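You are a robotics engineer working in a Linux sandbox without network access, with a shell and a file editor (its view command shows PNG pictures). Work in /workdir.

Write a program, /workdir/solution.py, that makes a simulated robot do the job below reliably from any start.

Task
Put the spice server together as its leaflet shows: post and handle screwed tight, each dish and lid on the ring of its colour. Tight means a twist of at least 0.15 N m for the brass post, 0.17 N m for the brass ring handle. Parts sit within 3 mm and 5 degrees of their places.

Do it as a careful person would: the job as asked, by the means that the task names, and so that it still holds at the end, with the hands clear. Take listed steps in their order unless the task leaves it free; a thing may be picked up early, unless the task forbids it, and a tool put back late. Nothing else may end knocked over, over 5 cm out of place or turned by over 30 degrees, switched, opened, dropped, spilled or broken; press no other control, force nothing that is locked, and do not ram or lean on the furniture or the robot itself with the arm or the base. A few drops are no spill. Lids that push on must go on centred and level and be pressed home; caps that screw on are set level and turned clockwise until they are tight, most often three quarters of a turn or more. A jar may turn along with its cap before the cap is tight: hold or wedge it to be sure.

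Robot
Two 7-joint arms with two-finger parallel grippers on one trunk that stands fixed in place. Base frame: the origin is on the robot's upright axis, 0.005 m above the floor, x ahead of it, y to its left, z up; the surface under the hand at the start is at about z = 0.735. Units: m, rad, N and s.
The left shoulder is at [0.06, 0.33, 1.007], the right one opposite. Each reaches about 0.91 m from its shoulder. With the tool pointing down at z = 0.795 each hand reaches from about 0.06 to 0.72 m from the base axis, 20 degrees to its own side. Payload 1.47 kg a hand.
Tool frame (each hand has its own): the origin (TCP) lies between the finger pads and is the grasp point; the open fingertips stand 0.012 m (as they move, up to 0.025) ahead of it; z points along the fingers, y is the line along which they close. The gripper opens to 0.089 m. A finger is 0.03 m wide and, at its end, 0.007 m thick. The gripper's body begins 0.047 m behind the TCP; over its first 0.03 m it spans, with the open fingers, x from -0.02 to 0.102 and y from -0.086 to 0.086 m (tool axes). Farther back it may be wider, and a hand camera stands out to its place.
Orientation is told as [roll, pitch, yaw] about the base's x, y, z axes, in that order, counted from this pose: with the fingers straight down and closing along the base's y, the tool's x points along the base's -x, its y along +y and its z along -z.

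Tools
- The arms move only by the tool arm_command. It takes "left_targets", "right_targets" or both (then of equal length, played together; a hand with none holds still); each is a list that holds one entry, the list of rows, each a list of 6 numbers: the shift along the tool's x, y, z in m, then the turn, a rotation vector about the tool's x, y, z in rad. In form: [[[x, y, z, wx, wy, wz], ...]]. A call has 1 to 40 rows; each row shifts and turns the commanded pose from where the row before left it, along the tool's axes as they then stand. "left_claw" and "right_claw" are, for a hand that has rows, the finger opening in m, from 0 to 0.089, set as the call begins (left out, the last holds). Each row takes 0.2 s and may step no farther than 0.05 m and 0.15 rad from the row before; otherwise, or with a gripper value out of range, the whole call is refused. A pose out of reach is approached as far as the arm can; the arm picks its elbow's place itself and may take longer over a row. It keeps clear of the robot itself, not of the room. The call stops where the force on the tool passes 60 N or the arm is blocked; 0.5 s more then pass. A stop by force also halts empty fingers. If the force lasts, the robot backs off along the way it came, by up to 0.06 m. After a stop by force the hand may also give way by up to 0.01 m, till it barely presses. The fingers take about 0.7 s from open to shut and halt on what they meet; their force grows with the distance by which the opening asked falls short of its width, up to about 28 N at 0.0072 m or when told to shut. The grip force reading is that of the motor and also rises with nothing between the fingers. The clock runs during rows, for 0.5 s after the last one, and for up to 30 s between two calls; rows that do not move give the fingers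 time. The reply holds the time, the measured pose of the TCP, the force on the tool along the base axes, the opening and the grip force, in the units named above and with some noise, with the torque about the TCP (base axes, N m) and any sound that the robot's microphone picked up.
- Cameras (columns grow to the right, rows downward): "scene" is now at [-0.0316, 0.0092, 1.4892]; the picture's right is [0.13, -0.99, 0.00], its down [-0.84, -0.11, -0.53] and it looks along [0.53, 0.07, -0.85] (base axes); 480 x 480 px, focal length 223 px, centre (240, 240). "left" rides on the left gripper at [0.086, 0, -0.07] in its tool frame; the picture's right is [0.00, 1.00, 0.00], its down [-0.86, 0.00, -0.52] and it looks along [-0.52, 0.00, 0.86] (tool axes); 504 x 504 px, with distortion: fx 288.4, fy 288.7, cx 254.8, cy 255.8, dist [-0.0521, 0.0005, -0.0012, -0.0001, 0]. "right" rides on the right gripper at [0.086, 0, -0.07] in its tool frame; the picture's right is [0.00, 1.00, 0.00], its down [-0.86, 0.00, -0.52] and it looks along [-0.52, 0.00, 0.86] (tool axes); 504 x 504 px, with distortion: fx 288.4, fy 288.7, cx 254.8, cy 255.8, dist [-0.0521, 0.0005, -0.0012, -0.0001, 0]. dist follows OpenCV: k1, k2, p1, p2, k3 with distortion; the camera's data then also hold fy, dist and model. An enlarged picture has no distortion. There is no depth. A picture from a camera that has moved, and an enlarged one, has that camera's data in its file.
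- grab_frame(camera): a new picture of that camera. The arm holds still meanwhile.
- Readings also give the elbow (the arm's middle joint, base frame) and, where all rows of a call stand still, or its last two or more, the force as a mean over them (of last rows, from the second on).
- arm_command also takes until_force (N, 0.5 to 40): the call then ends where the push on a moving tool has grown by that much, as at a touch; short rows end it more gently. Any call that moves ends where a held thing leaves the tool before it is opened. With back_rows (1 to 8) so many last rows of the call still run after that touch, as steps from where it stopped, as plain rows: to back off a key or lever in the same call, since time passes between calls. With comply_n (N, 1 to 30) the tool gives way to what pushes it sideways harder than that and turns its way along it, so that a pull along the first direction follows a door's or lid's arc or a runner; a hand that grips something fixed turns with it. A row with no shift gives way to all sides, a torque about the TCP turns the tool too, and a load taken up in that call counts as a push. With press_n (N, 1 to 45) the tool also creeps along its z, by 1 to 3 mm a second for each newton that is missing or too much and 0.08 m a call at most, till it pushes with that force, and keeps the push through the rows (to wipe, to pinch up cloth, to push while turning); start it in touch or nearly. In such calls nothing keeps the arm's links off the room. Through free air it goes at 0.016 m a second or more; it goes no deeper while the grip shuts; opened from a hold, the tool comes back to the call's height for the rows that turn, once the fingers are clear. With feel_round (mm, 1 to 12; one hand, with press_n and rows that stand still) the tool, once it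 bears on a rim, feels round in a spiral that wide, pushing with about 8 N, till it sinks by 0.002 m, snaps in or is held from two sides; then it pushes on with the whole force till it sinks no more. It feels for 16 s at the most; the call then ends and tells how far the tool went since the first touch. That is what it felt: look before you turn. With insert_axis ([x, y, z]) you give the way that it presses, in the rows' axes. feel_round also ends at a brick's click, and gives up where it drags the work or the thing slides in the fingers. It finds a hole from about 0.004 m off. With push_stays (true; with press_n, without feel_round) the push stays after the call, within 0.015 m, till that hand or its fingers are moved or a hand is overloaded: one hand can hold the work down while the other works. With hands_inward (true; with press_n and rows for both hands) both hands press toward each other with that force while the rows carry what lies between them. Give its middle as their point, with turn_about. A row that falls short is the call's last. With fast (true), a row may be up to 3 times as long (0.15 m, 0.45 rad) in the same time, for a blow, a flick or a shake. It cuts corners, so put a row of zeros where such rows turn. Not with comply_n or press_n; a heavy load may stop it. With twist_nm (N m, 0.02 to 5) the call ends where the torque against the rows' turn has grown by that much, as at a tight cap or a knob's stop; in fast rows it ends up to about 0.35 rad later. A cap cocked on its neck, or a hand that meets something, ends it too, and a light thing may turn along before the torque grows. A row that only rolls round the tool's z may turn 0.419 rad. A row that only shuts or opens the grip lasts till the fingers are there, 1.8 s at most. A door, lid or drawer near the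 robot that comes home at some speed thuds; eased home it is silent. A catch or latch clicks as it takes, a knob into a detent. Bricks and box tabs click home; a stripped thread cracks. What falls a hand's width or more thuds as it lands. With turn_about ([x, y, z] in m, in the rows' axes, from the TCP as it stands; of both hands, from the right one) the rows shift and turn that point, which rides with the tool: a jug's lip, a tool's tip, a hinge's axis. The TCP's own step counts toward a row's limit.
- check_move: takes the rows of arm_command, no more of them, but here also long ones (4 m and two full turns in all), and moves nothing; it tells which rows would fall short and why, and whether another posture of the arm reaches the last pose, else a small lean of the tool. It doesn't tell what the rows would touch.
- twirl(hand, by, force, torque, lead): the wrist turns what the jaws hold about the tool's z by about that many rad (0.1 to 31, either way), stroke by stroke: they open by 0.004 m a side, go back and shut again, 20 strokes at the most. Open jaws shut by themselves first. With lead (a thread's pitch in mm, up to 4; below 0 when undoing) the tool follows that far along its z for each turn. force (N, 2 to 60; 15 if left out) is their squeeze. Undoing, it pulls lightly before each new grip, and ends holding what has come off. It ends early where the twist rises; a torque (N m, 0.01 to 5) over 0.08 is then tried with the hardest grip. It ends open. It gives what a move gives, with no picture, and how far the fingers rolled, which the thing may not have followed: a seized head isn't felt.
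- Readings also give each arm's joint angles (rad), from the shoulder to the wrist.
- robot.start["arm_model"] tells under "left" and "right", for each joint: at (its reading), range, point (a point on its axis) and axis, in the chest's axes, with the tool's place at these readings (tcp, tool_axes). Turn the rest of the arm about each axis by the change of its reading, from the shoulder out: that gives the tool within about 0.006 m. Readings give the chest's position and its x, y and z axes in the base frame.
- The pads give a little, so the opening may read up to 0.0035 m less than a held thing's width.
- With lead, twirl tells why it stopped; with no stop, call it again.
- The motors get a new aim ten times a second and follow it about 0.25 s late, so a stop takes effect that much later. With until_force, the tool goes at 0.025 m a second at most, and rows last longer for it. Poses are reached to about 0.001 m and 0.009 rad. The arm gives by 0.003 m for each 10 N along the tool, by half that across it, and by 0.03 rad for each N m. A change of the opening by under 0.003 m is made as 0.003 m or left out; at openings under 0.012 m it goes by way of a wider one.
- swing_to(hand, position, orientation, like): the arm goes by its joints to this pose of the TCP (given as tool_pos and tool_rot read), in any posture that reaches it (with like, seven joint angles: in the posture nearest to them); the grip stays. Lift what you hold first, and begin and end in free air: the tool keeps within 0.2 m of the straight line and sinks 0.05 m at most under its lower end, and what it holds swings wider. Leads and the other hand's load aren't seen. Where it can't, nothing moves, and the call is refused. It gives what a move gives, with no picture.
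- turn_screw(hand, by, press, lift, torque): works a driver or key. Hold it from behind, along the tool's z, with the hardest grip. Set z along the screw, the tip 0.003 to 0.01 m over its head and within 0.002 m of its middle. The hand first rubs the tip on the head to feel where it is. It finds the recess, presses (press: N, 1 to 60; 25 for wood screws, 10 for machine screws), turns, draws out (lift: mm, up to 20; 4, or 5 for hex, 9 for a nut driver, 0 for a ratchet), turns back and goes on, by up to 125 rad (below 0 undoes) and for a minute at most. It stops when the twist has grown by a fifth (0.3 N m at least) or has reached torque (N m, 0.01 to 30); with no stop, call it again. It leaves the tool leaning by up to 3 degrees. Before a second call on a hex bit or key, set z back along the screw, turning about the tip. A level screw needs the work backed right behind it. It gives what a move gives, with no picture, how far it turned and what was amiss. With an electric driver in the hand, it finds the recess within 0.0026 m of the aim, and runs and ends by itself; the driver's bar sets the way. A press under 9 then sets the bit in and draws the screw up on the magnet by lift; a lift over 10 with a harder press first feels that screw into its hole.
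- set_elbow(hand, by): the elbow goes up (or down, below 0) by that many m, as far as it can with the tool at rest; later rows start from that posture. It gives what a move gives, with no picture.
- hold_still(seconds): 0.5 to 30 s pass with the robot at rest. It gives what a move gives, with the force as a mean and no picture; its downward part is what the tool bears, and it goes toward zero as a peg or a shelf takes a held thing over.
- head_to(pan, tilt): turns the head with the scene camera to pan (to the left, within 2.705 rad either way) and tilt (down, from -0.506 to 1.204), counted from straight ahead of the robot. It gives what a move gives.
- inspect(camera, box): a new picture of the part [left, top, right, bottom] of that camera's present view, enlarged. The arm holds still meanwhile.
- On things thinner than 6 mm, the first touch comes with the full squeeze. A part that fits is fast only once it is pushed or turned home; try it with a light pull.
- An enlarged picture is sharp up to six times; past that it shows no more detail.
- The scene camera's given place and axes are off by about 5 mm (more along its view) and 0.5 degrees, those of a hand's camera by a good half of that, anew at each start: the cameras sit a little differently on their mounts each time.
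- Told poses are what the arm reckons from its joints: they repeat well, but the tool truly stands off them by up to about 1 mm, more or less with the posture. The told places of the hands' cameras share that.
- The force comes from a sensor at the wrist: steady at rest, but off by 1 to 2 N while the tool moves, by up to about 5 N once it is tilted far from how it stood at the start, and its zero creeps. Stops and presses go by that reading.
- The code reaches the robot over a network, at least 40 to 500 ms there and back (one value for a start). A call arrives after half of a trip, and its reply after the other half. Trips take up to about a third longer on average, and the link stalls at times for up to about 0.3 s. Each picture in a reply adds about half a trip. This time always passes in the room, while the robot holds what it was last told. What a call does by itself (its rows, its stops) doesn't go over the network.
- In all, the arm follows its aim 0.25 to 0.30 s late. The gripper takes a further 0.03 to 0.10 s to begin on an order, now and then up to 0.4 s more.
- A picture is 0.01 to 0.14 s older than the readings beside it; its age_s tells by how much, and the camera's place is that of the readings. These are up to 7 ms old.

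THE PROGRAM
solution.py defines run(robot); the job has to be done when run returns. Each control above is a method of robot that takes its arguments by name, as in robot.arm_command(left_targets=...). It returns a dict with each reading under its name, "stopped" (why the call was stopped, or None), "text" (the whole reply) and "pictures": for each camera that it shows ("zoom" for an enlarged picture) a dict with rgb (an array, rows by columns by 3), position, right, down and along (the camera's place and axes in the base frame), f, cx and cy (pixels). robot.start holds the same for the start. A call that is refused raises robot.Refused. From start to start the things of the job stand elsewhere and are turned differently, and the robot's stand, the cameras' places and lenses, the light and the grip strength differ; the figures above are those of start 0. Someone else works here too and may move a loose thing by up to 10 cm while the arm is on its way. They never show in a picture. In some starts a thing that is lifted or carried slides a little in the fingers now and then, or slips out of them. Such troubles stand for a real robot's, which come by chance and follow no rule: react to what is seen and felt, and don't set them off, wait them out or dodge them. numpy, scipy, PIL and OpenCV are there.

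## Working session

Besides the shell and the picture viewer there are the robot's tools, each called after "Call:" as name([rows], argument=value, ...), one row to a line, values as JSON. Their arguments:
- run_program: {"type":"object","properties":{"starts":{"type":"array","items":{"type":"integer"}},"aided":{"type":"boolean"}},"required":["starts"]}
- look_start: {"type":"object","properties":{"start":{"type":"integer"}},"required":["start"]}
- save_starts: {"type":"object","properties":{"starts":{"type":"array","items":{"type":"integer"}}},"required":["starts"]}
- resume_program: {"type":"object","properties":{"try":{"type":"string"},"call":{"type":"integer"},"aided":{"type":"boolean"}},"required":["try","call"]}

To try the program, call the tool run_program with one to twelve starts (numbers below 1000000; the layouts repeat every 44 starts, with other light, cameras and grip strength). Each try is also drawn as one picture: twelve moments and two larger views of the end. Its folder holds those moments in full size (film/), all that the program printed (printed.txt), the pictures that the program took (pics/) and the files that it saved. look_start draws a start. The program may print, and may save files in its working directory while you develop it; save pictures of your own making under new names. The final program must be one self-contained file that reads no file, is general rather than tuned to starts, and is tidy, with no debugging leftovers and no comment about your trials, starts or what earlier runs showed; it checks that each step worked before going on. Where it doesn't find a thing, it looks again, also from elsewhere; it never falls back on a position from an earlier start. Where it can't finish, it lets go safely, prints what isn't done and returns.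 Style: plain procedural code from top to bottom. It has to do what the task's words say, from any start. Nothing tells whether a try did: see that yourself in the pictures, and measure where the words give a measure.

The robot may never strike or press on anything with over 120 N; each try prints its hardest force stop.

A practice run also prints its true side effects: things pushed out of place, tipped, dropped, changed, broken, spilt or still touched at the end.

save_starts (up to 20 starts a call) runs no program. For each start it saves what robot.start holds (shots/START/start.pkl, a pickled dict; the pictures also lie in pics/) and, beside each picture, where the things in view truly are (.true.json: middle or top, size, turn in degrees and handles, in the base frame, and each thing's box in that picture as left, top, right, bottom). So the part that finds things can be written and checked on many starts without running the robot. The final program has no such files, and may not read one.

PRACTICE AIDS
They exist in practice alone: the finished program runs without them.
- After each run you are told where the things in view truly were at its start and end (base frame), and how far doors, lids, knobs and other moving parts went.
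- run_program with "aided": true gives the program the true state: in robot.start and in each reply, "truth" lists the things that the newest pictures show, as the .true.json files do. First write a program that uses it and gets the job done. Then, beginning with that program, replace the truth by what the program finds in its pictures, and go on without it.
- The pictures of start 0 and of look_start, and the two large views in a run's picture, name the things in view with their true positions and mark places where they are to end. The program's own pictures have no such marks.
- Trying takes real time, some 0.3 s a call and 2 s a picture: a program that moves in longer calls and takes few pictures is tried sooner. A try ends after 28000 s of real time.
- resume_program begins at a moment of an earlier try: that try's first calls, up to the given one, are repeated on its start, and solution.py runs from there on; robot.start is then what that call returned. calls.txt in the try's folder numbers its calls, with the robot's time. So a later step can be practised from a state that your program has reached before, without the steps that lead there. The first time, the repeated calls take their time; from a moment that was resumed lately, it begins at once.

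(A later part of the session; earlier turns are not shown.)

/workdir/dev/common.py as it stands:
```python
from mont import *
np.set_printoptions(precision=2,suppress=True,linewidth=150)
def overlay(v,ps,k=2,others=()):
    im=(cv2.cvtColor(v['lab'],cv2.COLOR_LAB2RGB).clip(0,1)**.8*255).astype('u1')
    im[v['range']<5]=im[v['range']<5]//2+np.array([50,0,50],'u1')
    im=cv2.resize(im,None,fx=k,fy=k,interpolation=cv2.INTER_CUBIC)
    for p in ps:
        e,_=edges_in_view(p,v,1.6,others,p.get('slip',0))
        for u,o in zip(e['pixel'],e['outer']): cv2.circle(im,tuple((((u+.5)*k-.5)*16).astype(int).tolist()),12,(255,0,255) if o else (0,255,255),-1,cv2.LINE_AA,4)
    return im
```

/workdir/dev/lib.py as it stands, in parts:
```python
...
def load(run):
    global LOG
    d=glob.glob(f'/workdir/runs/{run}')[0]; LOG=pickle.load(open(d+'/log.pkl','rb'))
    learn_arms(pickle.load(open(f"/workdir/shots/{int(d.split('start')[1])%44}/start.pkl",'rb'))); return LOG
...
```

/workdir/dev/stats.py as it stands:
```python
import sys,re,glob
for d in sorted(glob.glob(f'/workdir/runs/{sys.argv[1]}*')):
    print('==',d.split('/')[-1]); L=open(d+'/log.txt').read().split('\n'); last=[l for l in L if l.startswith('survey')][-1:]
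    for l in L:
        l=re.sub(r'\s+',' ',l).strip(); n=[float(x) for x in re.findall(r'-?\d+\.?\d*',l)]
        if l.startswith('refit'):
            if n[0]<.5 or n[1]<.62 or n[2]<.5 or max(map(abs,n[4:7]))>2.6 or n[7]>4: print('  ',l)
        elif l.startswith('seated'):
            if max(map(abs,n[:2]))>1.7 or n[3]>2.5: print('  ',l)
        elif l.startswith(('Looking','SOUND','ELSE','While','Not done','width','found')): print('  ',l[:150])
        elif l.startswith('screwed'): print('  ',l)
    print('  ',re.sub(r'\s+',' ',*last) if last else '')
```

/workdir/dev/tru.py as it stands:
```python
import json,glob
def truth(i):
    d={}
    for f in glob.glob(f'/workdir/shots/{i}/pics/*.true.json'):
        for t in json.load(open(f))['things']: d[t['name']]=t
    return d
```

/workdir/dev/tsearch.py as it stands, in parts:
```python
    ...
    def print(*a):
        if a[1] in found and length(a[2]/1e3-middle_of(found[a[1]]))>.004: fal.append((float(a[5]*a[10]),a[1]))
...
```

Call:
run_program(starts=[247,253,263,257,231,260,234,223])

```text
start 247: the program ran to its end; ended at 1048 s after 604 calls; force stops 0; side effects: none; picture: runs/031_start247/film.png
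truly, at the start (base frame, m): round cedar stand middle [0.461, 0.035, 0.762], turned -94.0 degrees; blue salt dish middle [0.376, 0.269, 0.761], turned 31.0 degrees; small blue cone lid middle [0.504, -0.246, 0.76], turned -124.0 degrees; green cumin dish middle [0.625, 0.224, 0.757], turned 85.0 degrees; small green cone lid middle [0.453, -0.109, 0.773], turned -93.0 degrees; yellow paprika dish middle [0.318, 0.169, 0.761], turned 8.0 degrees; small yellow cone lid middle [0.314, -0.182, 0.773], turned -59.0 degrees; brass post middle [0.262, 0.041, 0.754], turned 58.0 degrees; brass ring handle middle [0.465, 0.209, 0.753], turned 80.0 degrees; grey wooden board middle [0.418, 0.038, 0.739], turned -94.0 degrees; red napkin middle [0.673, -0.323, 0.757], its own corners [[0.726, -0.234, 0.734], [0.652, -0.292, 0.733], [0.652, -0.435, 0.733], [0.729, -0.287, 0.733]], 17% lying open; crank knob middle [0.535, -0.49, 0.749], turned -94.0 degrees; hopper cover middle [0.64, -0.492, 0.742], turned -94.0 degrees
truly, at the end (base frame, m): round cedar stand middle [0.458, 0.037, 0.762], turned -100.0 degrees; blue salt dish middle [0.5, 0.087, 0.782], turned 30.0 degrees; small blue cone lid middle [0.5, 0.087, 0.82], turned -93.0 degrees; green cumin dish middle [0.394, 0.049, 0.782], turned 107.0 degrees; small green cone lid middle [0.394, 0.05, 0.82], turned -80.0 degrees; yellow paprika dish middle [0.48, -0.025, 0.782], turned -22.0 degrees; small yellow cone lid middle [0.48, -0.024, 0.82], turned -103.0 degrees; brass post middle [0.458, 0.037, 0.823], turned 25.0 degrees; brass ring handle middle [0.458, 0.037, 0.895], turned -74.0 degrees
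The spice server is put together.
real 1501 cpu 206 pics 225

start 253: the program ran to its end; ended at 1291 s after 604 calls; force stops 0; side effects: none; picture: runs/031_start253/film.png
truly, at the start (base frame, m): round cedar stand middle [0.632, 0.12, 0.776], turned -103.0 degrees; blue salt dish middle [0.738, 0.278, 0.775], turned -106.0 degrees; small blue cone lid middle [0.677, -0.194, 0.775], turned 118.0 degrees; green cumin dish middle [0.535, 0.417, 0.771], turned 174.0 degrees; small green cone lid middle [0.548, -0.05, 0.786], turned -103.0 degrees; yellow paprika dish middle [0.492, 0.299, 0.775], turned -103.0 degrees; small yellow cone lid middle [0.455, 0.059, 0.786], turned -125.0 degrees; brass post middle [0.65, 0.251, 0.772], turned -133.0 degrees; brass ring handle middle [0.453, 0.137, 0.767], turned -126.0 degrees; crank knob middle [0.616, -0.364, 0.763], turned -103.0 degrees; grey wooden board middle [0.584, 0.131, 0.753], turned -103.0 degrees; mill drawer middle [0.597, -0.457, 0.763], turned -103.0 degrees
truly, at the end (base frame, m): round cedar stand middle [0.635, 0.118, 0.776], turned -107.0 degrees; blue salt dish middle [0.681, 0.162, 0.795], turned -167.0 degrees; small blue cone lid middle [0.681, 0.161, 0.832], turned 88.0 degrees; green cumin dish middle [0.574, 0.136, 0.795], turned 27.0 degrees; small green cone lid middle [0.574, 0.137, 0.832], turned -44.0 degrees; yellow paprika dish middle [0.649, 0.056, 0.795], turned 152.0 degrees; small yellow cone lid middle [0.65, 0.056, 0.832], turned -123.0 degrees; brass post middle [0.635, 0.118, 0.835], turned 97.0 degrees; brass ring handle middle [0.635, 0.118, 0.905], turned -23.0 degrees
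The spice server is put together.
real 1709 cpu 238 pics 225

start 263: the program ran to its end; ended at 1232 s after 668 calls; force stops 0; side effects: none; picture: runs/031_start263/film.png
truly, at the start (base frame, m): round cedar stand middle [0.675, 0.126, 0.77], turned -85.0 degrees; blue salt dish middle [0.753, 0.426, 0.764], turned 118.0 degrees; small blue cone lid middle [0.769, -0.03, 0.78], turned -37.0 degrees; green cumin dish middle [0.763, 0.302, 0.769], turned 44.0 degrees; small green cone lid middle [0.676, -0.128, 0.78], turned -50.0 degrees; yellow paprika dish middle [0.622, 0.308, 0.769], turned 161.0 degrees; small yellow cone lid middle [0.55, -0.062, 0.78], turned -86.0 degrees; brass post middle [0.533, 0.131, 0.766], turned 1.0 degrees; brass ring handle middle [0.643, -0.013, 0.761], turned 91.0 degrees; grey wooden board middle [0.63, 0.122, 0.747], turned -85.0 degrees
truly, at the end (base frame, m): round cedar stand middle [0.677, 0.128, 0.77], turned -91.0 degrees; blue salt dish middle [0.71, 0.183, 0.789], turned 57.0 degrees; small blue cone lid middle [0.71, 0.184, 0.827], turned -106.0 degrees; green cumin dish middle [0.612, 0.129, 0.789], turned 29.0 degrees; small green cone lid middle [0.611, 0.129, 0.827], turned 12.0 degrees; yellow paprika dish middle [0.709, 0.071, 0.789], turned 89.0 degrees; small yellow cone lid middle [0.709, 0.072, 0.827], turned -27.0 degrees; brass post middle [0.677, 0.128, 0.831], turned -64.0 degrees; brass ring handle middle [0.677, 0.128, 0.901], turned -97.0 degrees
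Looking again: a move ended early: stopped in row 8 (left hand): the held thing left the tool; the commanded p
The spice server is put together.
real 1651 cpu 212 pics 257

start 257: the program ran to its end; ended at 1238 s after 641 calls; force stops 0; side effects: none; picture: runs/031_start257/film.png
truly, at the start (base frame, m): round cedar stand middle [0.659, 0.116, 0.759], turned -163.0 degrees; blue salt dish middle [0.704, 0.424, 0.758], turned -18.0 degrees; small blue cone lid middle [0.811, -0.076, 0.756], turned 75.0 degrees; green cumin dish middle [0.522, 0.235, 0.758], turned 100.0 degrees; small green cone lid middle [0.658, -0.072, 0.769], turned 43.0 degrees; yellow paprika dish middle [0.45, 0.354, 0.758], turned 47.0 degrees; small yellow cone lid middle [0.568, -0.121, 0.763], turned -49.0 degrees; brass post middle [0.447, 0.261, 0.755], turned -88.0 degrees; brass ring handle middle [0.518, 0.02, 0.751], turned 110.0 degrees; grey wooden board middle [0.589, 0.152, 0.736], turned -76.0 degrees
truly, at the end (base frame, m): round cedar stand middle [0.666, 0.118, 0.759], turned 38.0 degrees; blue salt dish middle [0.605, 0.109, 0.778], turned -60.0 degrees; small blue cone lid middle [0.605, 0.109, 0.813], turned 164.0 degrees; green cumin dish middle [0.704, 0.069, 0.778], turned 86.0 degrees; small green cone lid middle [0.704, 0.069, 0.813], turned 57.0 degrees; yellow paprika dish middle [0.689, 0.176, 0.778], turned 127.0 degrees; small yellow cone lid middle [0.689, 0.176, 0.813], turned -21.0 degrees; brass post middle [0.666, 0.118, 0.817], turned 168.0 degrees; brass ring handle middle [0.666, 0.118, 0.885], turned -43.0 degrees
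Looking again: the green dish is not where it was.
The spice server is put together.
real 1579 cpu 188 pics 248

start 231: the program ran to its end; ended at 1082 s after 611 calls; force stops 0; side effects: none; picture: runs/031_start231/film.png
truly, at the start (base frame, m): round cedar stand middle [0.677, 0.102, 0.778], turned 110.0 degrees; blue salt dish middle [0.626, 0.356, 0.765], turned -27.0 degrees; small blue cone lid middle [0.685, -0.179, 0.779], turned -127.0 degrees; green cumin dish middle [0.734, 0.314, 0.777], turned 137.0 degrees; small green cone lid middle [0.471, -0.163, 0.782], turned -150.0 degrees; yellow paprika dish middle [0.495, 0.306, 0.777], turned 74.0 degrees; small yellow cone lid middle [0.473, -0.05, 0.788], turned -128.0 degrees; brass post middle [0.491, 0.112, 0.774], turned 23.0 degrees; brass ring handle middle [0.48, 0.202, 0.769], turned 61.0 degrees; grey wooden board middle [0.591, 0.091, 0.755], turned -93.0 degrees
truly, at the end (base frame, m): round cedar stand middle [0.677, 0.103, 0.778], turned 100.0 degrees; blue salt dish middle [0.655, 0.044, 0.797], turned 168.0 degrees; small blue cone lid middle [0.654, 0.043, 0.833], turned -7.0 degrees; green cumin dish middle [0.739, 0.115, 0.797], turned 107.0 degrees; small green cone lid middle [0.74, 0.115, 0.833], turned -148.0 degrees; yellow paprika dish middle [0.636, 0.152, 0.797], turned 59.0 degrees; small yellow cone lid middle [0.637, 0.152, 0.833], turned -73.0 degrees; brass post middle [0.677, 0.103, 0.837], turned 104.0 degrees; brass ring handle middle [0.677, 0.103, 0.906], turned 119.0 degrees
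The spice server is put together.
real 1475 cpu 224 pics 234

start 260: the program ran to its end; ended at 1117 s after 636 calls; force stops 0; side effects: none; picture: runs/031_start260/film.png
truly, at the start (base frame, m): round cedar stand middle [0.642, 0.091, 0.77], turned -106.0 degrees; blue salt dish middle [0.653, 0.28, 0.769], turned -106.0 degrees; small blue cone lid middle [0.677, -0.135, 0.78], turned -88.0 degrees; green cumin dish middle [0.76, 0.299, 0.769], turned -16.0 degrees; small green cone lid middle [0.51, -0.075, 0.78], turned 150.0 degrees; yellow paprika dish middle [0.59, 0.39, 0.765], turned -129.0 degrees; small yellow cone lid middle [0.411, -0.122, 0.774], turned 151.0 degrees; brass post middle [0.541, 0.233, 0.766], turned 171.0 degrees; brass ring handle middle [0.486, 0.183, 0.76], turned 58.0 degrees
truly, at the end (base frame, m): round cedar stand middle [0.647, 0.092, 0.77], turned -111.0 degrees; blue salt dish middle [0.699, 0.134, 0.79], turned -16.0 degrees; small blue cone lid middle [0.7, 0.133, 0.829], turned -163.0 degrees; green cumin dish middle [0.584, 0.116, 0.79], turned -47.0 degrees; small green cone lid middle [0.584, 0.116, 0.829], turned 165.0 degrees; yellow paprika dish middle [0.656, 0.026, 0.79], turned -130.0 degrees; small yellow cone lid middle [0.657, 0.025, 0.829], turned -45.0 degrees; brass post middle [0.647, 0.092, 0.833], turned -51.0 degrees; brass ring handle middle [0.647, 0.092, 0.907], turned 87.0 degrees
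Looking again: the post is not where it was.
The spice server is put together.
real 1511 cpu 186 pics 242

start 234: the program ran to its end; ended at 1463 s after 805 calls; force stops 0; side effects: none; picture: runs/031_start234/film.png
truly, at the start (base frame, m): round cedar stand middle [0.584, 0.093, 0.779], turned 16.0 degrees; blue salt dish middle [0.464, 0.301, 0.778], turned -78.0 degrees; small blue cone lid middle [0.633, -0.124, 0.789], turned -116.0 degrees; green cumin dish middle [0.584, 0.259, 0.778], turned -141.0 degrees; small green cone lid middle [0.515, -0.13, 0.789], turned -83.0 degrees; yellow paprika dish middle [0.341, 0.249, 0.778], turned -170.0 degrees; small yellow cone lid middle [0.406, -0.041, 0.789], turned -39.0 degrees; brass post middle [0.614, 0.362, 0.762], turned 71.0 degrees; brass ring handle middle [0.396, 0.167, 0.77], turned -140.0 degrees; crank knob middle [0.693, -0.415, 0.767], turned -82.0 degrees; red napkin middle [0.795, -0.225, 0.774], its own corners [[0.829, -0.127, 0.751], [0.768, -0.198, 0.75], [0.797, -0.338, 0.75], [0.843, -0.178, 0.75]], 17% lying open; mill drawer middle [0.708, -0.509, 0.766], turned -82.0 degrees; hopper cover middle [0.796, -0.396, 0.758], turned -82.0 degrees; grey wooden board middle [0.487, 0.063, 0.755], turned -83.0 degrees; grinding ring middle [0.829, -0.492, 0.758], turned -82.0 degrees; spindle sleeve middle [0.891, -0.388, 0.77], turned -82.0 degrees
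truly, at the end (base frame, m): round cedar stand middle [0.576, 0.089, 0.779], turned -7.0 degrees; blue salt dish middle [0.523, 0.127, 0.798], turned -34.0 degrees; small blue cone lid middle [0.523, 0.127, 0.836], turned -117.0 degrees; green cumin dish middle [0.568, 0.024, 0.798], turned -171.0 degrees; small green cone lid middle [0.568, 0.024, 0.836], turned -127.0 degrees; yellow paprika dish middle [0.635, 0.115, 0.798], turned -95.0 degrees; small yellow cone lid middle [0.635, 0.115, 0.836], turned -40.0 degrees; brass post middle [0.576, 0.089, 0.839], turned -28.0 degrees; brass ring handle middle [0.576, 0.089, 0.91], turned 120.0 degrees
Looking again: a turn round the handle ended early: stopped in row 4 (left hand): the held thing left the tool
Looking again: a turn round the handle ended early: stopped in row 40 (left hand): the held thing left the too
Looking again: a turn round the handle ended early: stopped in row 11 (left hand): the held thing left the too
Looking again: a turn round the handle ended early: stopped in row 32 (left hand): the held thing left the too
Looking again: a move ended early: stopped in row 5 (left hand): the held thing left the tool; the commanded p
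The spice server is put together.
real 2272 cpu 606 pics 298

start 223: the program ran to its end; ended at 1342 s after 830 calls; force stops 0; side effects: none; picture: runs/031_start223/film.png
truly, at the start (base frame, m): round cedar stand middle [0.7, 0.056, 0.769], turned -98.0 degrees; blue salt dish middle [0.539, 0.05, 0.768], turned -10.0 degrees; small blue cone lid middle [0.769, -0.144, 0.778], turned -172.0 degrees; green cumin dish middle [0.709, 0.306, 0.768], turned -76.0 degrees; small green cone lid middle [0.646, -0.11, 0.778], turned -3.0 degrees; yellow paprika dish middle [0.554, 0.276, 0.768], turned 108.0 degrees; small yellow cone lid middle [0.485, -0.129, 0.778], turned 142.0 degrees; brass post middle [0.637, 0.207, 0.765], turned 129.0 degrees; brass ring handle middle [0.501, 0.158, 0.761], turned -78.0 degrees; crank knob middle [0.724, -0.431, 0.758], turned -98.0 degrees; red napkin middle [0.873, -0.274, 0.765], its own corners [[0.932, -0.189, 0.742], [0.854, -0.242, 0.741], [0.845, -0.385, 0.741], [0.932, -0.242, 0.741]], 17% lying open; mill drawer middle [0.713, -0.525, 0.758], turned -98.0 degrees; hopper cover middle [0.829, -0.44, 0.75], turned -98.0 degrees; grey wooden board middle [0.653, 0.063, 0.747], turned -98.0 degrees
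truly, at the end (base frame, m): round cedar stand middle [0.698, 0.058, 0.769], turned 178.0 degrees; blue salt dish middle [0.748, 0.026, 0.787], turned 85.0 degrees; small blue cone lid middle [0.748, 0.025, 0.821], turned -172.0 degrees; green cumin dish middle [0.7, 0.117, 0.787], turned -140.0 degrees; small green cone lid middle [0.7, 0.116, 0.821], turned -62.0 degrees; yellow paprika dish middle [0.645, 0.03, 0.787], turned 18.0 degrees; small yellow cone lid middle [0.646, 0.03, 0.821], turned 69.0 degrees; brass post middle [0.698, 0.058, 0.824], turned 66.0 degrees; brass ring handle middle [0.698, 0.058, 0.89], turned 88.0 degrees
Looking again: the handle is not where it was.
Looking again: the yellow lid does not stay over its seat.
The spice server is put together.
real 1713 cpu 207 pics 277
```

```bash
cd /workdir; cat dev/lg.sh; python3 dev/stats.py 031 2>&1 | cut -c1-200 | head -60
```

```text
# lg.sh run from-pattern count
sed -n "/$2/,\$p" runs/$1*/log.txt | grep -v "${4:-closer}" | head -$3 | sed -e "s/stopped in row \([0-9]*\) ([a-z]* hand): /STOP\1 /; s/the commanded pose is now the measured one//; s/'twist_nm'/tw/; s/'press_n'/pr/; s/the torque against the turn//" | tr -s ' ' | cut -c1-170
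== 031_start223
   refit stand 0.88 0.9 0.85 2.45 [ 0.4 -3. 0. ] 0.1 46
   screwed [ 0. -0.1 1.7]
   screwed [-0. -0.1 0.2]
   refit handle 0.5 0.52 0.68 3.0 [-1.2 -0.1 -1.2] 7.6 85
   Looking again: the handle is not where it was.
   screwed [ 0. -0.3 0.6]
   refit handle 0.94 0.93 0.93 3.0 [-2. 1.3 -2.7] 1.0 105
   screwed [-0. -0.2 -0. ]
   refit yellow lid 1.0 0.97 0.92 1.0 [ 0.7 -2.7 0. ] 0.1 178
   Looking again: the yellow lid does not stay over its seat.
   survey 1338.4 ss:0.00 pp:[-0.3 0. 0. ]0.0 hh:[-0. -0.2 -0. ]0.4 yd:[-0.1 -0.8 -0. ]0.0 gd:[-0.8 -0. -0. ]0.0 bd:[-0.2 -0.6 -0. ]0.0 yl:[-0.7 -0.4 0.6]0.3 gl:[-1.7 -0.6 0.4]0.2 bl:[-0.8 -0.6 -0.1]0.
== 031_start231
   screwed [0.1 0. 0.8]
   screwed [ 0. -0. 0.1]
   refit handle 0.89 0.85 0.92 3.0 [-0.9 0.5 -0. ] 6.8 91
   screwed [-0.3 0.3 1. ]
   screwed [-0.2 0.2 0. ]
   refit green dish 0.86 0.93 0.7 1.0 [-2.9 0.5 -0.4] 0.3 126
   survey 1079.0 ss:0.00 pp:[-0.1 -0. 0. ]0.0 hh:[-0.2 0.2 0. ]0.4 yd:[-0.5 -0.9 -0. ]0.0 gd:[-0.6 0.8 -0. ]0.0 bd:[-1.7 -0.3 0. ]0.0 yl:[ 0.1 -0.1 -0.4]0.1 gl:[ 0.5 0.3 -1. ]0.1 bl:[-1.3 -0.6 -0.4]0.
== 031_start234
   screwed [-0.1 0. 1.6]
   screwed [-0.1 0. 0.1]
   screwed [-0.3 -0.3 1.6]
   Looking again: a turn round the handle ended early: stopped in row 4 (left hand): the held thing left the tool; the commanded pose is now the measured
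   Looking again: a turn round the handle ended early: stopped in row 40 (left hand): the held thing left the tool; the commanded pose is now the measure
   Looking again: a turn round the handle ended early: stopped in row 11 (left hand): the held thing left the tool; the commanded pose is now the measure
   Looking again: a turn round the handle ended early: stopped in row 32 (left hand): the held thing left the tool; the commanded pose is now the measure
   refit handle 0.79 0.78 0.92 3.0 [-0.3 -0.4 -0.4] 18.3 145
   screwed [-0.2 -0.4 -0.2]
   Looking again: a move ended early: stopped in row 5 (left hand): the held thing left the tool; the commanded pose is now the measured one.
   survey 1460.8 ss:0.00 pp:[-0.1 0.1 0. ]0.0 hh:[-0.2 -0.4 -0.2]0.3 yd:[-0.8 0.4 -0. ]0.0 gd:[-1.7 0.4 -0. ]0.0 bd:[-1.5 -0.1 0. ]0.0 yl:[-0.1 0.3 -0.3]0.3 gl:[-0.8 -0.9 -0.1]0.3 bl:[-1.8 0. 0.3]0.4
== 031_start247
   screwed [0.1 0.1 1.4]
   screwed [0. 0. 0.]
   refit handle 0.98 0.95 0.98 0.82 [-0.2 1. -0.5] 5.2 72
   screwed [-0.2 0.1 1.1]
   screwed [-0.2 0.1 -0.3]
   survey 1045.3 ss:0.00 pp:[-0.1 -0. 0. ]0.0 hh:[-0.2 0.1 -0.3]0.1 yd:[-0.2 0.4 -0. ]0.0 gd:[1. 0.9 0. ]0.0 bd:[0.7 0.5 0. ]0.0 yl:[-0.1 -0.1 -0.2]0.2 gl:[ 0.2 1.5 -0.3]0.2 bl:[ 0.5 -0.3 -0.3]0.1
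== 031_start253
   screwed [-0.1 0. 1.3]
   screwed [-0.1 -0.1 0.2]
   screwed [0.1 0.1 1.3]
   screwed [-0.1 0.1 0.2]
   survey 1283.6 ss:0.00 pp:[-0.1 0.1 0. ]0.0 hh:[-0.1 0.1 0.2]0.6 yd:[-0.5 0.6 -0. ]0.0 gd:[-0.6 0.1 -0. ]0.0 bd:[-0.2 0.2 -0. ]0.0 yl:[ 0.7 -0.8 -1.1]0.2 gl:[ 0.6 0.2 -1. ]0.1 bl:[ 0.9 -0.8 -1.4]0.2
== 031_start257
   screwed [-0. 0. 1.5]
   screwed [-0.1 0. 0.2]
   refit handle 0.94 0.93 0.94 3.0 [0.2 0.2 0.2] 20.9 88
   screwed [ 0.1 -0.1 1.2]
   screwed [ 0. -0.2 0.1]
   refit green dish 0.3 0.23 0.16 0.79 [ -2.9 -34.3 29.3] 20.2 124
   Looking again: the green dish is not where it was.
   refit green dish 0.8 0.85 0.81 1.38 [ 0.9 0.5 -3.5] 1.6 169
   survey 1231.0 ss:0.00 pp:[ 0. -0. 0.]0.0 hh:[ 0.1 -0.2 0.1]0.3 yd:[-0.8 0.5 -0. ]0.0 gd:[-0.7 -0.9 -0. ]0.0 bd:[-0.3 -0.5 -0. ]0.0 yl:[-0.4 0.3 -1. ]0.4 gl:[-0.5 -0.2 -1. ]0.2 bl:[-0.3 0. -0.6]0.2
== 031_start260
   refit post 0.05 0.06 0.01 0.94 [ 8.8 -1.1 8.2] 3.0 45
   Looking again: the post is not where it was.
   screwed [-0. -0. 1.5]
   screwed [-0. -0.1 0. ]
```

```bash
cd /workdir && grep -n -v "refit\|closer" runs/031_start234/log.txt | cut -c1-210 | sed -n '40,130p' | grep -v "turn -" | cut -c1-200 | head -70
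```

```text
86:   line up [-1.5 -0.7 47. ] 0.8
90:   line up [-0.7  0.3  0. ] 1.2
91:   lowered [-0.1 -0.3  4.7] True
95:   seated [-0.  -0.   4.4] 0.6
96:  strokes left 4.9 0.0 27.41649177960322
98:     turn 4.54 {'twist_nm': 0.07} None [ 0.03 -0.06  0.03] [-0.6 -0.3  0.2] 0.0379 [584.   94.  937.7] -2.197 [0.1 0.4 0.6]
99:    turned 22.87 4.543 0.02
101:     turn 4.71 {'twist_nm': 0.07} None [ 0.01 -0.06 -0.01] [ 0.4 -0.7 -1.9] 0.006 [584.7  93.5 935.9] -2.204 [0.1 0.2 0.8]
102:    turned 18.16 4.714 0.0
104:     turn 4.71 {'twist_nm': 0.07} None [0.02 0.06 0.02] [ 0.1 -0.5 -0.4] 0.0379 [584.1  93.  935.4] -2.21 [-0.1  0.3  0.8]
105:    turned 13.45 4.71 0.01
107:     turn 4.71 {'twist_nm': 0.07} None [-0.01 -0.04  0.03] [-0.5  1.5 -0.3] 0.006 [583.6  94.4 935.4] -2.215 [0.  0.4 0.9]
108:    turned 8.73 4.716 0.03
110:   screwed [-0.3 -0.3  1.6]
111:  pin right -2.023287728884811 0.020960600040661026 [-0.29  0.53 -0.8 ] [-0. -1.  0.]
112:  pinned [ 0.4 -0.5  7.5] [-0.6, 0.0, 11.1] None
114:     turn 4.7 {'twist_nm': 0.07} None [ 0.13 -0.01  0.04] [ 2.3  2.1 -0.5] 0.0379 [585.7  94.7 934.1] -2.194 [-0.7 -0.2 11.1]
115:    turned 4.03 4.698 0.02
117:     turn 4.71 {'twist_nm': 0.07} None [ 0.   -0.02 -0.01] [ 1.5 -0.7 -2.6] 0.006 [585.4  94.9 933.2] -2.211 [-0.8  0.1 10.8]
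118:    turned -0.69 4.721 0.0
120:     turn 4.71 {'twist_nm': 0.07} stopped in row 8 (left hand): the torque grew by the amount asked; the commanded pose is now the measured one [-0.04 -0.06 -0.13] [-0.7 -0.5 -0.4] 0.0379 [585.1  
121:    turned -2.19 0.808 0.07
122:     turn 0.6 {'twist_nm': 0.25} None [-0.05  0.01 -0.02] [ 0.7  0.3 -0.2] 0.0367 [585.   94.6 934.2] 0.96 [-0.2  0.5 10.6]
123:    turned -3.69 0.595 0.0
124:     turn 3.3 {'twist_nm': 0.07} stopped in row 4 (left hand): the held thing left the tool; the commanded pose is now the measured one [-0.04 -0.04  0.02] [ 0.5 -0.8 -0.6] 0.006 [585.8  94.8 934.
125:Looking again: a turn round the handle ended early: stopped in row 4 (left hand): the held thing left the tool; the commanded pose is now the measured one.
128:survey 683.2 ss:0.00 bd:0.47 bl:0.56 gd:0.49 gl:0.54 yd:0.55 yl:0.63 pp:[-0.1  0.   0. ]0.0 hh:[-0.2  0.   0.1]0.1
129:handle 683.2
130:  strokes left 4.9 0.0 0.8854736531998626
131:  pin right -2.023430978466127 0.020960600040853983 [-0.29  0.53 -0.8 ] [-0. -1.  0.]
132:  pinned [ 0.1 -0.7  7.3] [-1.7, -0.2, 12.4] None
134:     turn 0.6 {'twist_nm': 0.25} None [-0.01 -0.06  0.12] [0.9 0.2 2.1] 0.0379 [585.6  95.5 934.4] 1.396 [-1.4 -0.1 12.4]
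135:    turned -0.61 0.601 0.1
136:     turn 0.6 {'twist_nm': 0.25} stopped in row 40 (left hand): the held thing left the tool; the commanded pose is now the measured one [-0.02  0.01  0.02] [ 1.7 -1.  -0.5] 0.006 [585.9  95.6 934
137:Looking again: a turn round the handle ended early: stopped in row 40 (left hand): the held thing left the tool; the commanded pose is now the measured one.
138:survey 761.2 ss:0.00 bd:0.48 bl:0.57 gd:0.49 gl:0.53 yd:0.56 yl:0.62 pp:[-0.1  0.   0. ]0.0 hh:[-0.7 -0.   0.5]0.4
139:handle 761.2
140:  strokes left 4.9 0.0 3.3412118529917945
141:  pin right -2.023365323232109 0.020960600041119104 [-0.29  0.53 -0.8 ] [-0. -1.  0.]
142:  pinned [ 0.1 -0.3  7.5] [-0.6, 0.5, 10.7] None
145:     turn 0.6 {'twist_nm': 0.25} None [-0.01 -0.04  0.02] [ 0.6 -0.2 -0.2] 0.0379 [585.3  95.2 933.1] 1.738 [-0.5  0.5 10.7]
146:    turned 1.84 0.602 0.0
147:     turn 4.11 {'twist_nm': 0.07} stopped in row 4 (left hand): the torque grew by the amount asked; the commanded pose is now the measured one [-0.01 -0.06 -0.08] [1.3 0.1 0.3] 0.0379 [585.1  95.
148:    turned 0.34 0.323 0.07
149:     turn 0.6 {'twist_nm': 0.25} None [ 0.   -0.03 -0.12] [ 0.5 -0.1 -0.2] 0.0355 [585.   95.1 933.9] 0.855 [-0.5  0.5 10.8]
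150:    turned -1.16 0.604 0.0
152:     turn 4.77 {'twist_nm': 0.07} stopped in row 11 (left hand): the held thing left the tool; the commanded pose is now the measured one [0.   0.04 0.02] [ 2.9  1.2 -0.7] 0.0 [585.4  96.6 932.8] 
153:Looking again: a turn round the handle ended early: stopped in row 11 (left hand): the held thing left the tool; the commanded pose is now the measured one.
154:survey 851.4 ss:0.00 bd:0.48 bl:0.55 gd:0.47 gl:0.54 yd:0.56 yl:0.63 pp:[-0.1  0.   0. ]0.0 hh:[-0.3  0.2  0. ]0.4
155:handle 851.4
156:  strokes left 4.9 0.0 0.029038574209273544
157:  pin right -2.021174090175628 0.02096060004048983 [-0.29  0.53 -0.8 ] [-0. -1.  0.]
158:  pinned [ 0.5 -0.6  7.5] [-1.4, -1.2, 11.6] None
160:     turn 0.6 {'twist_nm': 0.25} stopped in row 32 (left hand): the held thing left the tool; the commanded pose is now the measured one [0.04 0.01 0.02] [ 0.7 -0.1  0.2] 0.0065 [570.4  87.8 932.6
161:Looking again: a turn round the handle ended early: stopped in row 32 (left hand): the held thing left the tool; the commanded pose is now the measured one.
162:survey 913.3 ss:0.00 bd:0.47 bl:0.56 gd:0.49 gl:0.52 yd:0.55 yl:0.62 pp:[-0.1  0.   0. ]0.0 hh:[-0.3  0.   0.2]0.3
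163:handle 913.3
164:  strokes left 4.9 0.0 1.0498120676049802
165:  pin right -2.021178084460143 0.02096060004065492 [-0.29  0.53 -0.8 ] [-0. -1.  0.]
166:  pinned [ 0.4 -1.   7.2] [-2.6, -1.8, 13.3] None
168:     turn 0.6 {'twist_nm': 0.25} None [0.03 0.01 0.01] [ 1.3  0.3 -0.6] 0.0379 [568.9  87.4 932.9] 1.731 [-1.5 -1.1 11.4]
169:    turned -0.45 0.601 0.0
170:     turn 4.07 {'twist_nm': 0.07} stopped in row 4 (left hand): the torque grew by the amount asked; the commanded pose is now the measured one [-0.04 -0.03 -0.08] [ 1.4  0.1 -0.1] 0.0379 [569.   
171:    turned -1.95 0.245 0.07
172:     turn 0.6 {'twist_nm': 0.25} None [-0.07  0.02 -0.05] [ 0.5  0.4 -0.5] 0.0365 [568.7  87.3 933.5] 0.92 [-1.4 -1.  11.5]
173:    turned -3.45 0.594 0.0
175:     turn 4.8 {'twist_nm': 0.07} stopped in row 2 (left hand): the torque grew by the amount asked; the commanded pose is now the measured one [-0.17  0.11  0.74] [ 3.4 -0.9 -0.3] 0.0077 [574.5  9
176:    turned -4.95 -0.014 0.74
178:   screwed [-0.2 -0.4 -0.2]
179:survey 1001.6 ss:0.00 bd:0.48 bl:0.56 gd:0.49 gl:0.54 yd:0.56 yl:0.63 pp:[-0.1  0.1  0. ]0.0 hh:[-0.2 -0.4 -0.2]0.3
```

```bash
cd /workdir && cat > dev/turns.sh <<'E'
# turns.sh run_start : compact list of the strokes
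grep "turn \|turned\|pin\|strokes\|screwed\|Looking" runs/$1/log.txt | python3 -c "
import sys,re
for l in sys.stdin:
    l=l.strip()
    if l.startswith('turn -'): continue
    l=re.sub(r'stopped in row (\d+) \(\w+ hand\): (the \w+ \w+)[^\[]*',r'STOP\1 \2 ',l); l=l.replace(\"{'twist_nm': \",'').replace('}','').replace('None','')
    l=re.sub(r' +',' ',l)
    if l.startswith('turn '):
        m=re.match(r'turn (.*?)\[(.*?)\] \[(.*?)\] (\S+) \[(.*?)\]',l); print('T',m[1],'tz',m[2].split()[-1],'w',m[4],'|',m[5],end=' ')
    else: print(l[:90])
"
E
sh dev/turns.sh 031_start234 | head -22; echo; sh dev/turns.sh 031_start257; echo; sh dev/turns.sh 031_start223 | cut -c1-150
```

```text
strokes left 4.9 0.0 22.366918625112227
T 4.71 0.07  tz 0. w 0.0259 | 584.4 92.4 888.2 turned 17.66 4.708 0.0
T 4.72 0.07  tz 0.03 w 0.0259 | 583.6 93.1 887.2 turned 12.94 4.716 0.02
T 4.71 0.07  tz 0. w 0.0259 | 583.8 93.4 886.2 turned 8.22 4.717 0.0
screwed [-0.1 0. 1.6]
pin right -1.777940275677032 0.018781941941692477 [-0.34 0.63 -0.7 ] [-0. -1. 0.]
pinned [0. 0.1 7.9] [0.1, -0.8, 11.5] 
T 4.71 0.07  tz 0.02 w 0.0259 | 584.9 93.6 885.6 turned 3.51 4.712 0.01
T 4.71 0.07 STOP19 the torque grew  tz -0.07 w 0.0259 | 583.8 93.6 884.4 turned 1.08 2.435 0.07
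T 0.6 0.22 STOP29 the torque grew  tz 0.04 w 0.0252 | 584.1 93.5 885.  T 0.01 {  tz 0.22 w 0.0252 | 584.1 93.5 885.  T 0.01 {  tz 0.21 w 0.0252 | 584.1 93.5 885.  T 0.01 {  tz 0.27 w 0.0252 | 584. 93.4 885.  turned -0.42 0.426 0.25
screwed [-0.1 0. 0.1]
strokes left 4.9 0.0 27.41649177960322
T 4.54 0.07  tz 0.03 w 0.0379 | 584. 94. 937.7 turned 22.87 4.543 0.02
T 4.71 0.07  tz -0.01 w 0.006 | 584.7 93.5 935.9 turned 18.16 4.714 0.0
T 4.71 0.07  tz 0.02 w 0.0379 | 584.1 93. 935.4 turned 13.45 4.71 0.01
T 4.71 0.07  tz 0.03 w 0.006 | 583.6 94.4 935.4 turned 8.73 4.716 0.03
screwed [-0.3 -0.3 1.6]
pin right -2.023287728884811 0.020960600040661026 [-0.29 0.53 -0.8 ] [-0. -1. 0.]
pinned [ 0.4 -0.5 7.5] [-0.6, 0.0, 11.1] 
T 4.7 0.07  tz 0.04 w 0.0379 | 585.7 94.7 934.1 turned 4.03 4.698 0.02
T 4.71 0.07  tz -0.01 w 0.006 | 585.4 94.9 933.2 turned -0.69 4.721 0.0
T 4.71 0.07 STOP8 the torque grew  tz -0.13 w 0.0379 | 585.1 94.5 934.  turned -2.19 0.808 0.07

strokes left 4.9 0.0 21.1274432683178
T 4.7 0.07  tz -0.02 w 0.0248 | 660.1 116.7 862.2 turned 16.42 4.704 0.0
T 4.71 0.07  tz -0.03 w 0.0248 | 659.3 116.5 861.8 turned 11.71 4.713 0.0
T 4.71 0.07  tz -0.02 w 0.0248 | 659.2 116.2 861.6 turned 7.0 4.707 0.0
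screwed [-0. 0. 1.5]
pin right -1.577654687746365 0.01775369461442134 [ 0.02 0.72 -0.7 ] [-0.5 -0.87 0. ]
pinned [ 0.2 -1.6 -0.8] [-2.1, -1.6, 12.0] 
T 4.71 0.07  tz 0. w 0.0248 | 661.2 116.3 861.7 turned 2.29 4.709 0.02
T 4.71 0.07 STOP18 the torque grew  tz -0.14 w 0.0248 | 660.3 116.1 861.3 turned 0.07 2.222 0.07
T 0.6 0.22 STOP18 the torque grew  tz -0.17 w 0.0245 | 659.2 115. 860.2 T 0.01 {  tz -0.05 w 0.0245 | 659.2 115. 860.2 T 0.01 {  tz 0.13 w 0.0245 | 659.2 115. 860.2 T 0.01 {  tz 0.12 w 0.0245 | 659.2 115. 860.2 T 0.01 {  tz 0.18 w 0.0245 | 659.1 115. 860.2 T 0.01 {  tz 0.27 w 0.0245 | 659.1 115.1 860.1 turned -1.43 0.259 0.3
screwed [-0.1 0. 0.2]
strokes left 4.9 0.0 22.63017425408565
T 3.89 0.07  tz -0.03 w 0.0367 | 659.1 117.3 910.  turned 18.74 3.894 0.0
T 4.71 0.07  tz -0.03 w 0.006 | 659.7 116.9 909.7 turned 14.02 4.713 0.0
T 4.71 0.07  tz -0.04 w 0.0367 | 659.1 116.4 908.5 turned 9.32 4.705 0.0
T 4.72 0.07  tz -0.02 w 0.006 | 659.1 117.7 907.8 turned 4.6 4.718 0.01
screwed [ 0.1 -0.1 1.2]
pin right -1.865851513475478 0.019932352713134982 [ 0.01 0.61 -0.8 ] [-0.5 -0.87 0. ]
pinned [-0.3 -0.3 -1.6] [-3.5, -2.0, 12.1] 
T 4.71 0.07  tz -0.01 w 0.0367 | 658.8 119.3 907.9 turned -0.11 4.709 0.02
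T 4.71 0.07 STOP22 the torque grew  tz -0.11 w 0.006 | 659.9 119. 907.8 turned -2.84 2.734 0.07
T 0.6 0.25 STOP18 the torque grew  tz -0.08 w 0.0367 | 660.4 118.6 908.6 T 0.01 {  tz -0.06 w 0.0367 | 660.3 118.5 908.6 T 0.01 {  tz 0.09 w 0.0367 | 660.4 118.4 908.6 T 0.01 {  tz 0.21 w 0.0367 | 660.4 117.9 908.6 T 0.01 {  tz 0.37 w 0.0367 | 660.6 117.7 908.6 turned -4.34 0.246 0.4
screwed [ 0. -0.2 0.1]
Looking again: the green dish is not where it was.

strokes left 2.3 0.45000000000000034 30.52488209750114
T 1.57 0.07  tz 0. w 0.024 | 695.6 60.8 867.6 turned 28.96 1.562 0.01
T 1.58 0.07  tz -0.01 w 0.024 | 696.5 60.6 868.5 turned 27.39 1.578 0.01
T 1.57 0.07  tz -0.01 w 0.024 | 695.3 60.6 866.9 turned 25.81 1.572 0.02
T 1.57 0.07  tz 0. w 0.024 | 695.3 59.8 867.4 turned 24.24 1.571 0.0
T 1.57 0.07  tz 0. w 0.024 | 695.8 60.5 867.1 turned 22.66 1.579 0.04
T 1.56 0.07  tz 0. w 0.024 | 696.2 59.7 867.2 turned 21.1 1.561 0.03
T 1.57 0.07  tz 0.02 w 0.024 | 695.7 62. 865.8 turned 19.53 1.577 0.04
T 1.57 0.07  tz 0.02 w 0.024 | 695.8 60.3 866.6 turned 17.95 1.573 0.05
T 1.57 0.07  tz 0. w 0.024 | 696.3 60.9 866.7 turned 16.39 1.562 0.02
T 1.57 0.07  tz 0.01 w 0.024 | 696.1 61.2 865.7 turned 14.81 1.577 0.02
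T 1.57 0.07  tz 0.01 w 0.024 | 695.4 60.1 865.5 turned 13.24 1.57 0.03
T 1.57 0.07  tz 0. w 0.024 | 696.3 60.4 865.8 turned 11.67 1.571 0.02
T 1.57 0.07  tz 0. w 0.024 | 695.8 59.7 864.3 turned 10.1 1.575 0.02
T 1.57 0.07  tz 0.01 w 0.024 | 696.6 60.4 864.  turned 8.53 1.571 0.02
screwed [ 0. -0.1 1.7]
pin right -1.5194810154673677 0.016615829799057423 [ 0. 0.72 -0.7 ] [-0. -1. 0.]
pinned [-0.2 -0.2 7. ] [-2.1, -0.7, 12.2] 
T 1.57 0.07  tz 0.03 w 0.024 | 695.8 61.2 865.5 turned 6.96 1.567 0.03
T 1.57 0.07  tz 0.01 w 0.024 | 696. 60.6 865.2 turned 5.39 1.575 0.02
T 1.57 0.07  tz 0.03 w 0.024 | 695.7 60.9 865.  turned 3.81 1.573 0.03
T 1.57 0.07  tz 0.05 w 0.024 | 696.5 60.2 864.4 turned 2.24 1.573 0.03
T 1.57 0.07  tz 0.06 w 0.024 | 696. 60.4 864.7 turned 0.66 1.581 0.06
T 1.57 0.07 STOP3 the torque grew  tz -0.11 w 0.024 | 694.6 53.9 865.2 turned -0.84 0.288 0.07
T 0.6 0.22 STOP13 the torque grew  tz -0.01 w 0.024 | 693.8 55.1 865.4 T 0.01 {  tz -0.02 w 0.024 | 693.8 55.1 865.4 T 0.01 {  tz 0.23 w 0.024 | 693.8
screwed [-0. -0.1 0.2]
strokes left 2.3 0.45000000000000034 22.75627963831233
T 0.76 0.07  tz -0.02 w 0.0056 | 694.8 61.9 913.7 turned 22.0 0.757 0.0
T 1.57 0.07  tz 0.03 w 0.0352 | 695.4 61.3 914.  turned 20.42 1.578 0.03
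T 1.57 0.07  tz 0.01 w 0.0056 | 695.2 62.3 912.9 turned 18.85 1.57 0.01
T 1.57 0.07  tz 0.01 w 0.0352 | 695.1 61.7 913.2 turned 17.29 1.562 0.01
T 1.58 0.07  tz -0.01 w 0.0056 | 694.8 61.1 913.5 turned 15.71 1.575 0.0
T 1.57 0.07  tz 0.01 w 0.0352 | 694.7 61.5 912.8 turned 14.14 1.57 0.01
T 1.58 0.07  tz 0.02 w 0.0056 | 695.7 62.2 912.  turned 12.57 1.571 0.03
T 1.58 0.07  tz 0.02 w 0.0352 | 695.7 61.8 911.8 turned 11.0 1.573 0.02
T 1.57 0.07  tz 0. w 0.0056 | 695.9 61.4 911.2 turned 9.43 1.573 0.01
T 1.57 0.07  tz 0.01 w 0.0352 | 695.2 61.5 911.8 turned 7.86 1.564 0.02
Looking again: the handle is not where it was.
strokes left 2.3 0.45000000000000034 12.668780750689363
T 1.57 0.07  tz 0.04 w 0.0056 | 695.7 60.6 912.1 turned 11.1 1.57 0.06
T 1.57 0.07  tz -0.01 w 0.0352 | 695.1 60.8 912.5 turned 9.52 1.579 0.02
T 1.57 0.07  tz 0. w 0.0056 | 695. 61.5 911.8 turned 7.95 1.572 0.02
screwed [ 0. -0.3 0.6]
pin right -1.786924084640194 0.0188037475995122 [ 0. 0.61 -0.8 ] [-0. -1. 0.]
pinned [ 0.3 -0.8 -0.6] [0.0, 0.8, 10.8] 
T 1.57 0.07 STOP3 the torque grew  tz -0.02 w 0.0352 | 694.3 54.7 911.4 turned 6.45 0.154 0.07
T 0.6 0.25  tz 0.02 w 0.0352 | 693.8 57.5 912.1 turned 4.95 0.598 0.03
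T 0.82 0.07  tz 0.01 w 0.0352 | 694.9 61.9 911.9 turned 4.12 0.824 0.02
T 1.57 0.07  tz 0.01 w 0.0056 | 694.9 61.6 911.4 turned 2.55 1.569 0.03
T 1.57 0.07 STOP6 the torque grew  tz -0.1 w 0.0352 | 692.1 57. 912.1 turned 1.05 0.646 0.07
T 0.6 0.25 STOP11 the torque grew  tz -0.04 w 0.0352 | 692. 57.8 912.4 T 0.01 {  tz -0.05 w 0.0352 | 692. 57.8 912.4 T 0.01 {  tz 0.13 w 0.0352 | 692.
screwed [-0. -0.2 -0. ]
Looking again: the yellow lid does not stay over its seat.
```

```bash
cd /workdir && cat dev/lib.py | head -40; cat > dev/yaw.py <<'E'
import pickle,sys,numpy as np
for r in sys.argv[1:]:
    L=pickle.load(open(f'runs/{r}/log.pkl','rb')); last=None; out=[]
    for i,e in enumerate(L):
        w,parts,_,_,_,_,now=e[4]
        if 'stand' in parts:
            s=parts['stand']; v=(round(np.degrees(np.arctan2(s['R'][1,0],s['R'][0,0]))),*np.round(s['p'][:2]*1e3).astype(int).tolist())
            if last is None or max(abs(np.subtract(v,last)))>2: out.append(f"{i}@{now['time_s']:.0f}:{v}"); last=v
    print(r,*out)
E
python3 dev/yaw.py 031_start257 031_start223 031_start234
```

```text
import sys,glob,pickle,time
sys.path.insert(0,'/workdir/dev')
exec(''.join(open(f).read() for f in sorted(glob.glob('/workdir/src/[a-z]_*.py'))))
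exec(open('/workdir/dev/common.py').read())
from tru import truth
def unview(e):
    return make_view(dict(e[0],rgb=cv2.imdecode(e[0]['rgb'],1)),e[1],robot_solids() if len(e)>4 else [])
def reset():
    world.clear(); parts.clear(); world.update(level=.75,mm=.001,surveyed=False); mounted.clear()
    for m in mounts.values(): m[:]=0
NAMES={'stand':'round cedar stand','post':'brass post','handle':'brass ring handle','yellow dish':'yellow paprika dish','green dish':'green cumin dish','blue dish':'blue salt dish','board':'grey wooden board',**{c+' lid':f'small {c} cone lid' for c in COLOURS}}
def true_fit(name,t,vs):
    fs=[]
    for tw in ([0] if t['tilt']<3 else np.arange(24)*np.pi/12 if name=='post' else np.arange(8)*np.pi/4):
        p=new_part(name,np.zeros(3),leaning(tw,np.radians(t['tilt']))); p['p']=t['centre']-middle_of(p); fs.append((likeness(p,vs,lattice(*[[-.003,0,.003]]*3,0)[:,:3]).max(),tw,p))
    return max((fit(p,vs,.006) for _,_,p in sorted(fs)[-3:]),key=lambda f:f['score'])
ALL=[c+' '+k for k in('lid','dish') for c in COLOURS]+['post','handle']
import copy,re
def load(run):
    global LOG
    d=glob.glob(f'/workdir/runs/{run}')[0]; LOG=pickle.load(open(d+'/log.pkl','rb'))
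    learn_arms(pickle.load(open(f"/workdir/shots/{int(d.split('start')[1])%44}/start.pkl",'rb'))); return LOG
def state(i):
    w,p,m,h,mo,ti,n=copy.deepcopy(LOG[i][4])
    for a,b in ((world,w),(parts,p),(mounts,m),(held,h),(now,n)): a.clear(); a.update(b)
    mounted[:]=mo; tight[:]=ti
    if 'gains' in w: gains.update(w['gains'])
    v=unview(LOG[i]); v['id']=i; return v
def axis_off(a,b): return round(float(np.degrees(np.arccos(min(1,a['R'][:,2]@b['R'][:,2])))),2)
def surv(s):
    """first survey of a start: (6 views, all survey views, parts found)"""
    global LOG
    LOG=pickle.load(open(f'/workdir/dev/surv/{s}.pkl','rb')); learn_arms(pickle.load(open(f"/workdir/shots/{int(s)%44}/start.pkl",'rb')))
    k=[i for i,e in enumerate(LOG) if e[4][0].get('calibrated')][0]
    for g in gains.values(): g[:]=1
    if 'gains' not in LOG[-1][4][0]: w=[state(i) for i in range(3)]; state(k); balance_colours(w)
    found=copy.deepcopy(LOG[-1][4][1]); al=[state(i) for i in range(k,len(LOG)-1)]; state(k+6)
    return al[:6],al,found
SURV=sorted(int(f.split('/')[-1][:-4]) for f in glob.glob('/workdir/dev/surv/*.pkl'))
031_start257 3@24:(-133, 660, 116) 89@576:(66, 659, 118) 170@935:(65, 662, 118) 182@966:(68, 667, 118)
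031_start223 3@21:(-68, 698, 55) 17@67:(-68, 700, 58) 47@144:(-68, 700, 55) 57@334:(-83, 699, 58) 86@625:(-151, 698, 59)
031_start234 3@20:(46, 585, 92) 95@489:(44, 584, 95) 99@597:(40, 585, 95) 129@851:(38, 569, 87) 146@1002:(23, 576, 89)
```

```bash
cd /workdir && sh dev/lg.sh 031_start223 '^yellow lid' 34 'closer\|refit stand\|refit yellow dish' | cut -c1-120; echo; grep -n "^survey\|^[a-z ]* [0-9.]*$\|Looking" runs/031_start234/log.txt | cut -c1-60 | tail -22
```

```text
yellow lid 1001.2
 plan yellow lid left 0.08 13.0 (16, 30)
 refit yellow lid 1.0 0.97 0.92 1.0 [ 0.7 -2.7 0. ] 0.1 178
 refit yellow lid 1.0 0.98 0.92 1.0 [-0. 0. -0.] 0.0 178
 refit yellow lid 1.0 0.97 0.91 0.8 [-0. -0.1 0.2] 0.1 179
 refit yellow lid 1.0 0.97 0.91 1.8 [ 0. 0.1 -0.1] 0.0 179
 down False [-0.3 0.2 -0.5] False [-0.2 -0.2 -0.7] 32.6
 refit yellow lid 0.95 0.97 0.92 0.65 [-0.1 0.4 -0.7] 0.1 180
 refit yellow lid 0.84 0.87 0.86 1.91 [ 0.2 -0. -0.2] 0.2 183
 line up [-1.5 2.2 49.4] 0.2
 refit yellow lid 0.82 0.82 0.89 1.9 [-0.8 0.8 -0. ] 1.8 186
 line up [ 0.3 -0.3 -0. ] 2.0
 refit yellow lid 0.92 0.89 0.88 1.87 [ 0.5 -0.9 0.6] 1.9 189
 line up [-0.4 0.5 0.9] 2.0
 refit yellow lid 0.82 0.82 0.9 1.89 [-0.7 0.8 -0.5] 1.9 192
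 line up [-0.2 -0.8 -0.3] 2.0
 refit yellow lid 0.91 0.89 0.87 1.89 [ 0.8 -0.8 0.4] 1.9 195
 line up [ 0.3 0.9 -0.1] 1.9
Looking again: the yellow lid does not stay over its seat.
survey 1071.8 ss:0.00 bl:0.51 gl:0.59 yd:0.43 pp:[-0.3 0. 0. ]0.0 hh:[-0. -0.2 -0. ]0.4 yd:[-1.7 -2.2 2.1]0.3 gd:[-1.8 0
yellow dish 1071.8
survey 1101.0 ss:0.00 bl:0.64 gl:0.70 yl:0.75 pp:[-0.3 0. 0. ]0.0 hh:[-0. -0.2 -0. ]0.4 yd:[-0.6 -0.5 0.6]0.2 gd:[-1.8 -
green lid 1101.0
 plan green lid left 0.46 -26.0 (16, 30)
 refit green lid 0.79 0.86 0.9 1.0 [ 1.5 -2.5 -0.4] 0.5 214
 refit green lid 0.78 0.86 0.9 1.0 [ 0. -0. 0.] 0.1 214
 refit green lid 0.9 0.94 0.87 1.0 [-0.1 -0.1 -0.3] 0.1 215
 refit green lid 0.84 0.89 0.89 2.0 [0.1 0. 0. ] 0.0 215
 down False [ 0.1 -0.2 0.3] False [-0.3 -0.2 -0.4] 30.8
 refit green lid 0.76 0.87 0.89 0.69 [ 0.6 -0.8 -0.5] 0.7 216
 refit green dish 0.78 0.91 0.83 2.35 [-0.6 -0.3 -0. ] 0.0 219
 refit green lid 0.9 0.88 0.86 2.06 [0.2 0.8 0.1] 0.3 219
 line up [ 0.2 2.4 49.5] 0.5
 refit green dish 0.62 0.83 0.68 1.27 [-0.8 -0.3 -0. ] 0.0 222

153:Looking again: a turn round the handle ended early: stop
154:survey 851.4 ss:0.00 bd:0.48 bl:0.55 gd:0.47 gl:0.54 yd:
155:handle 851.4
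161:Looking again: a turn round the handle ended early: stop
162:survey 913.3 ss:0.00 bd:0.47 bl:0.56 gd:0.49 gl:0.52 yd:
163:handle 913.3
179:survey 1001.6 ss:0.00 bd:0.48 bl:0.56 gd:0.49 gl:0.54 yd
180:yellow dish 1001.6
187:Looking again: a move ended early: stopped in row 5 (lef
189:survey 1049.6 ss:0.00 bd:0.48 bl:0.57 gd:0.48 gl:0.54 yl
190:green dish 1049.6
208:survey 1120.8 ss:0.00 bd:0.47 bl:0.56 gl:0.54 yl:0.63 yd
209:blue dish 1120.8
227:survey 1188.4 ss:0.00 bl:0.57 gl:0.53 yl:0.64 yd:0.57 pp
228:yellow dish 1188.4
246:survey 1253.5 ss:0.00 bl:0.56 gl:0.54 yl:0.64 pp:[-0.1  
247:yellow lid 1253.5
268:survey 1320.6 ss:0.00 bl:0.58 gl:0.53 pp:[-0.1  0.1  0. 
269:green lid 1320.6
290:survey 1386.7 ss:0.00 bl:0.57 pp:[-0.1  0.1  0. ]0.0 hh:
291:blue lid 1386.7
316:survey 1460.8 ss:0.00 pp:[-0.1  0.1  0. ]0.0 hh:[-0.2 -0
```

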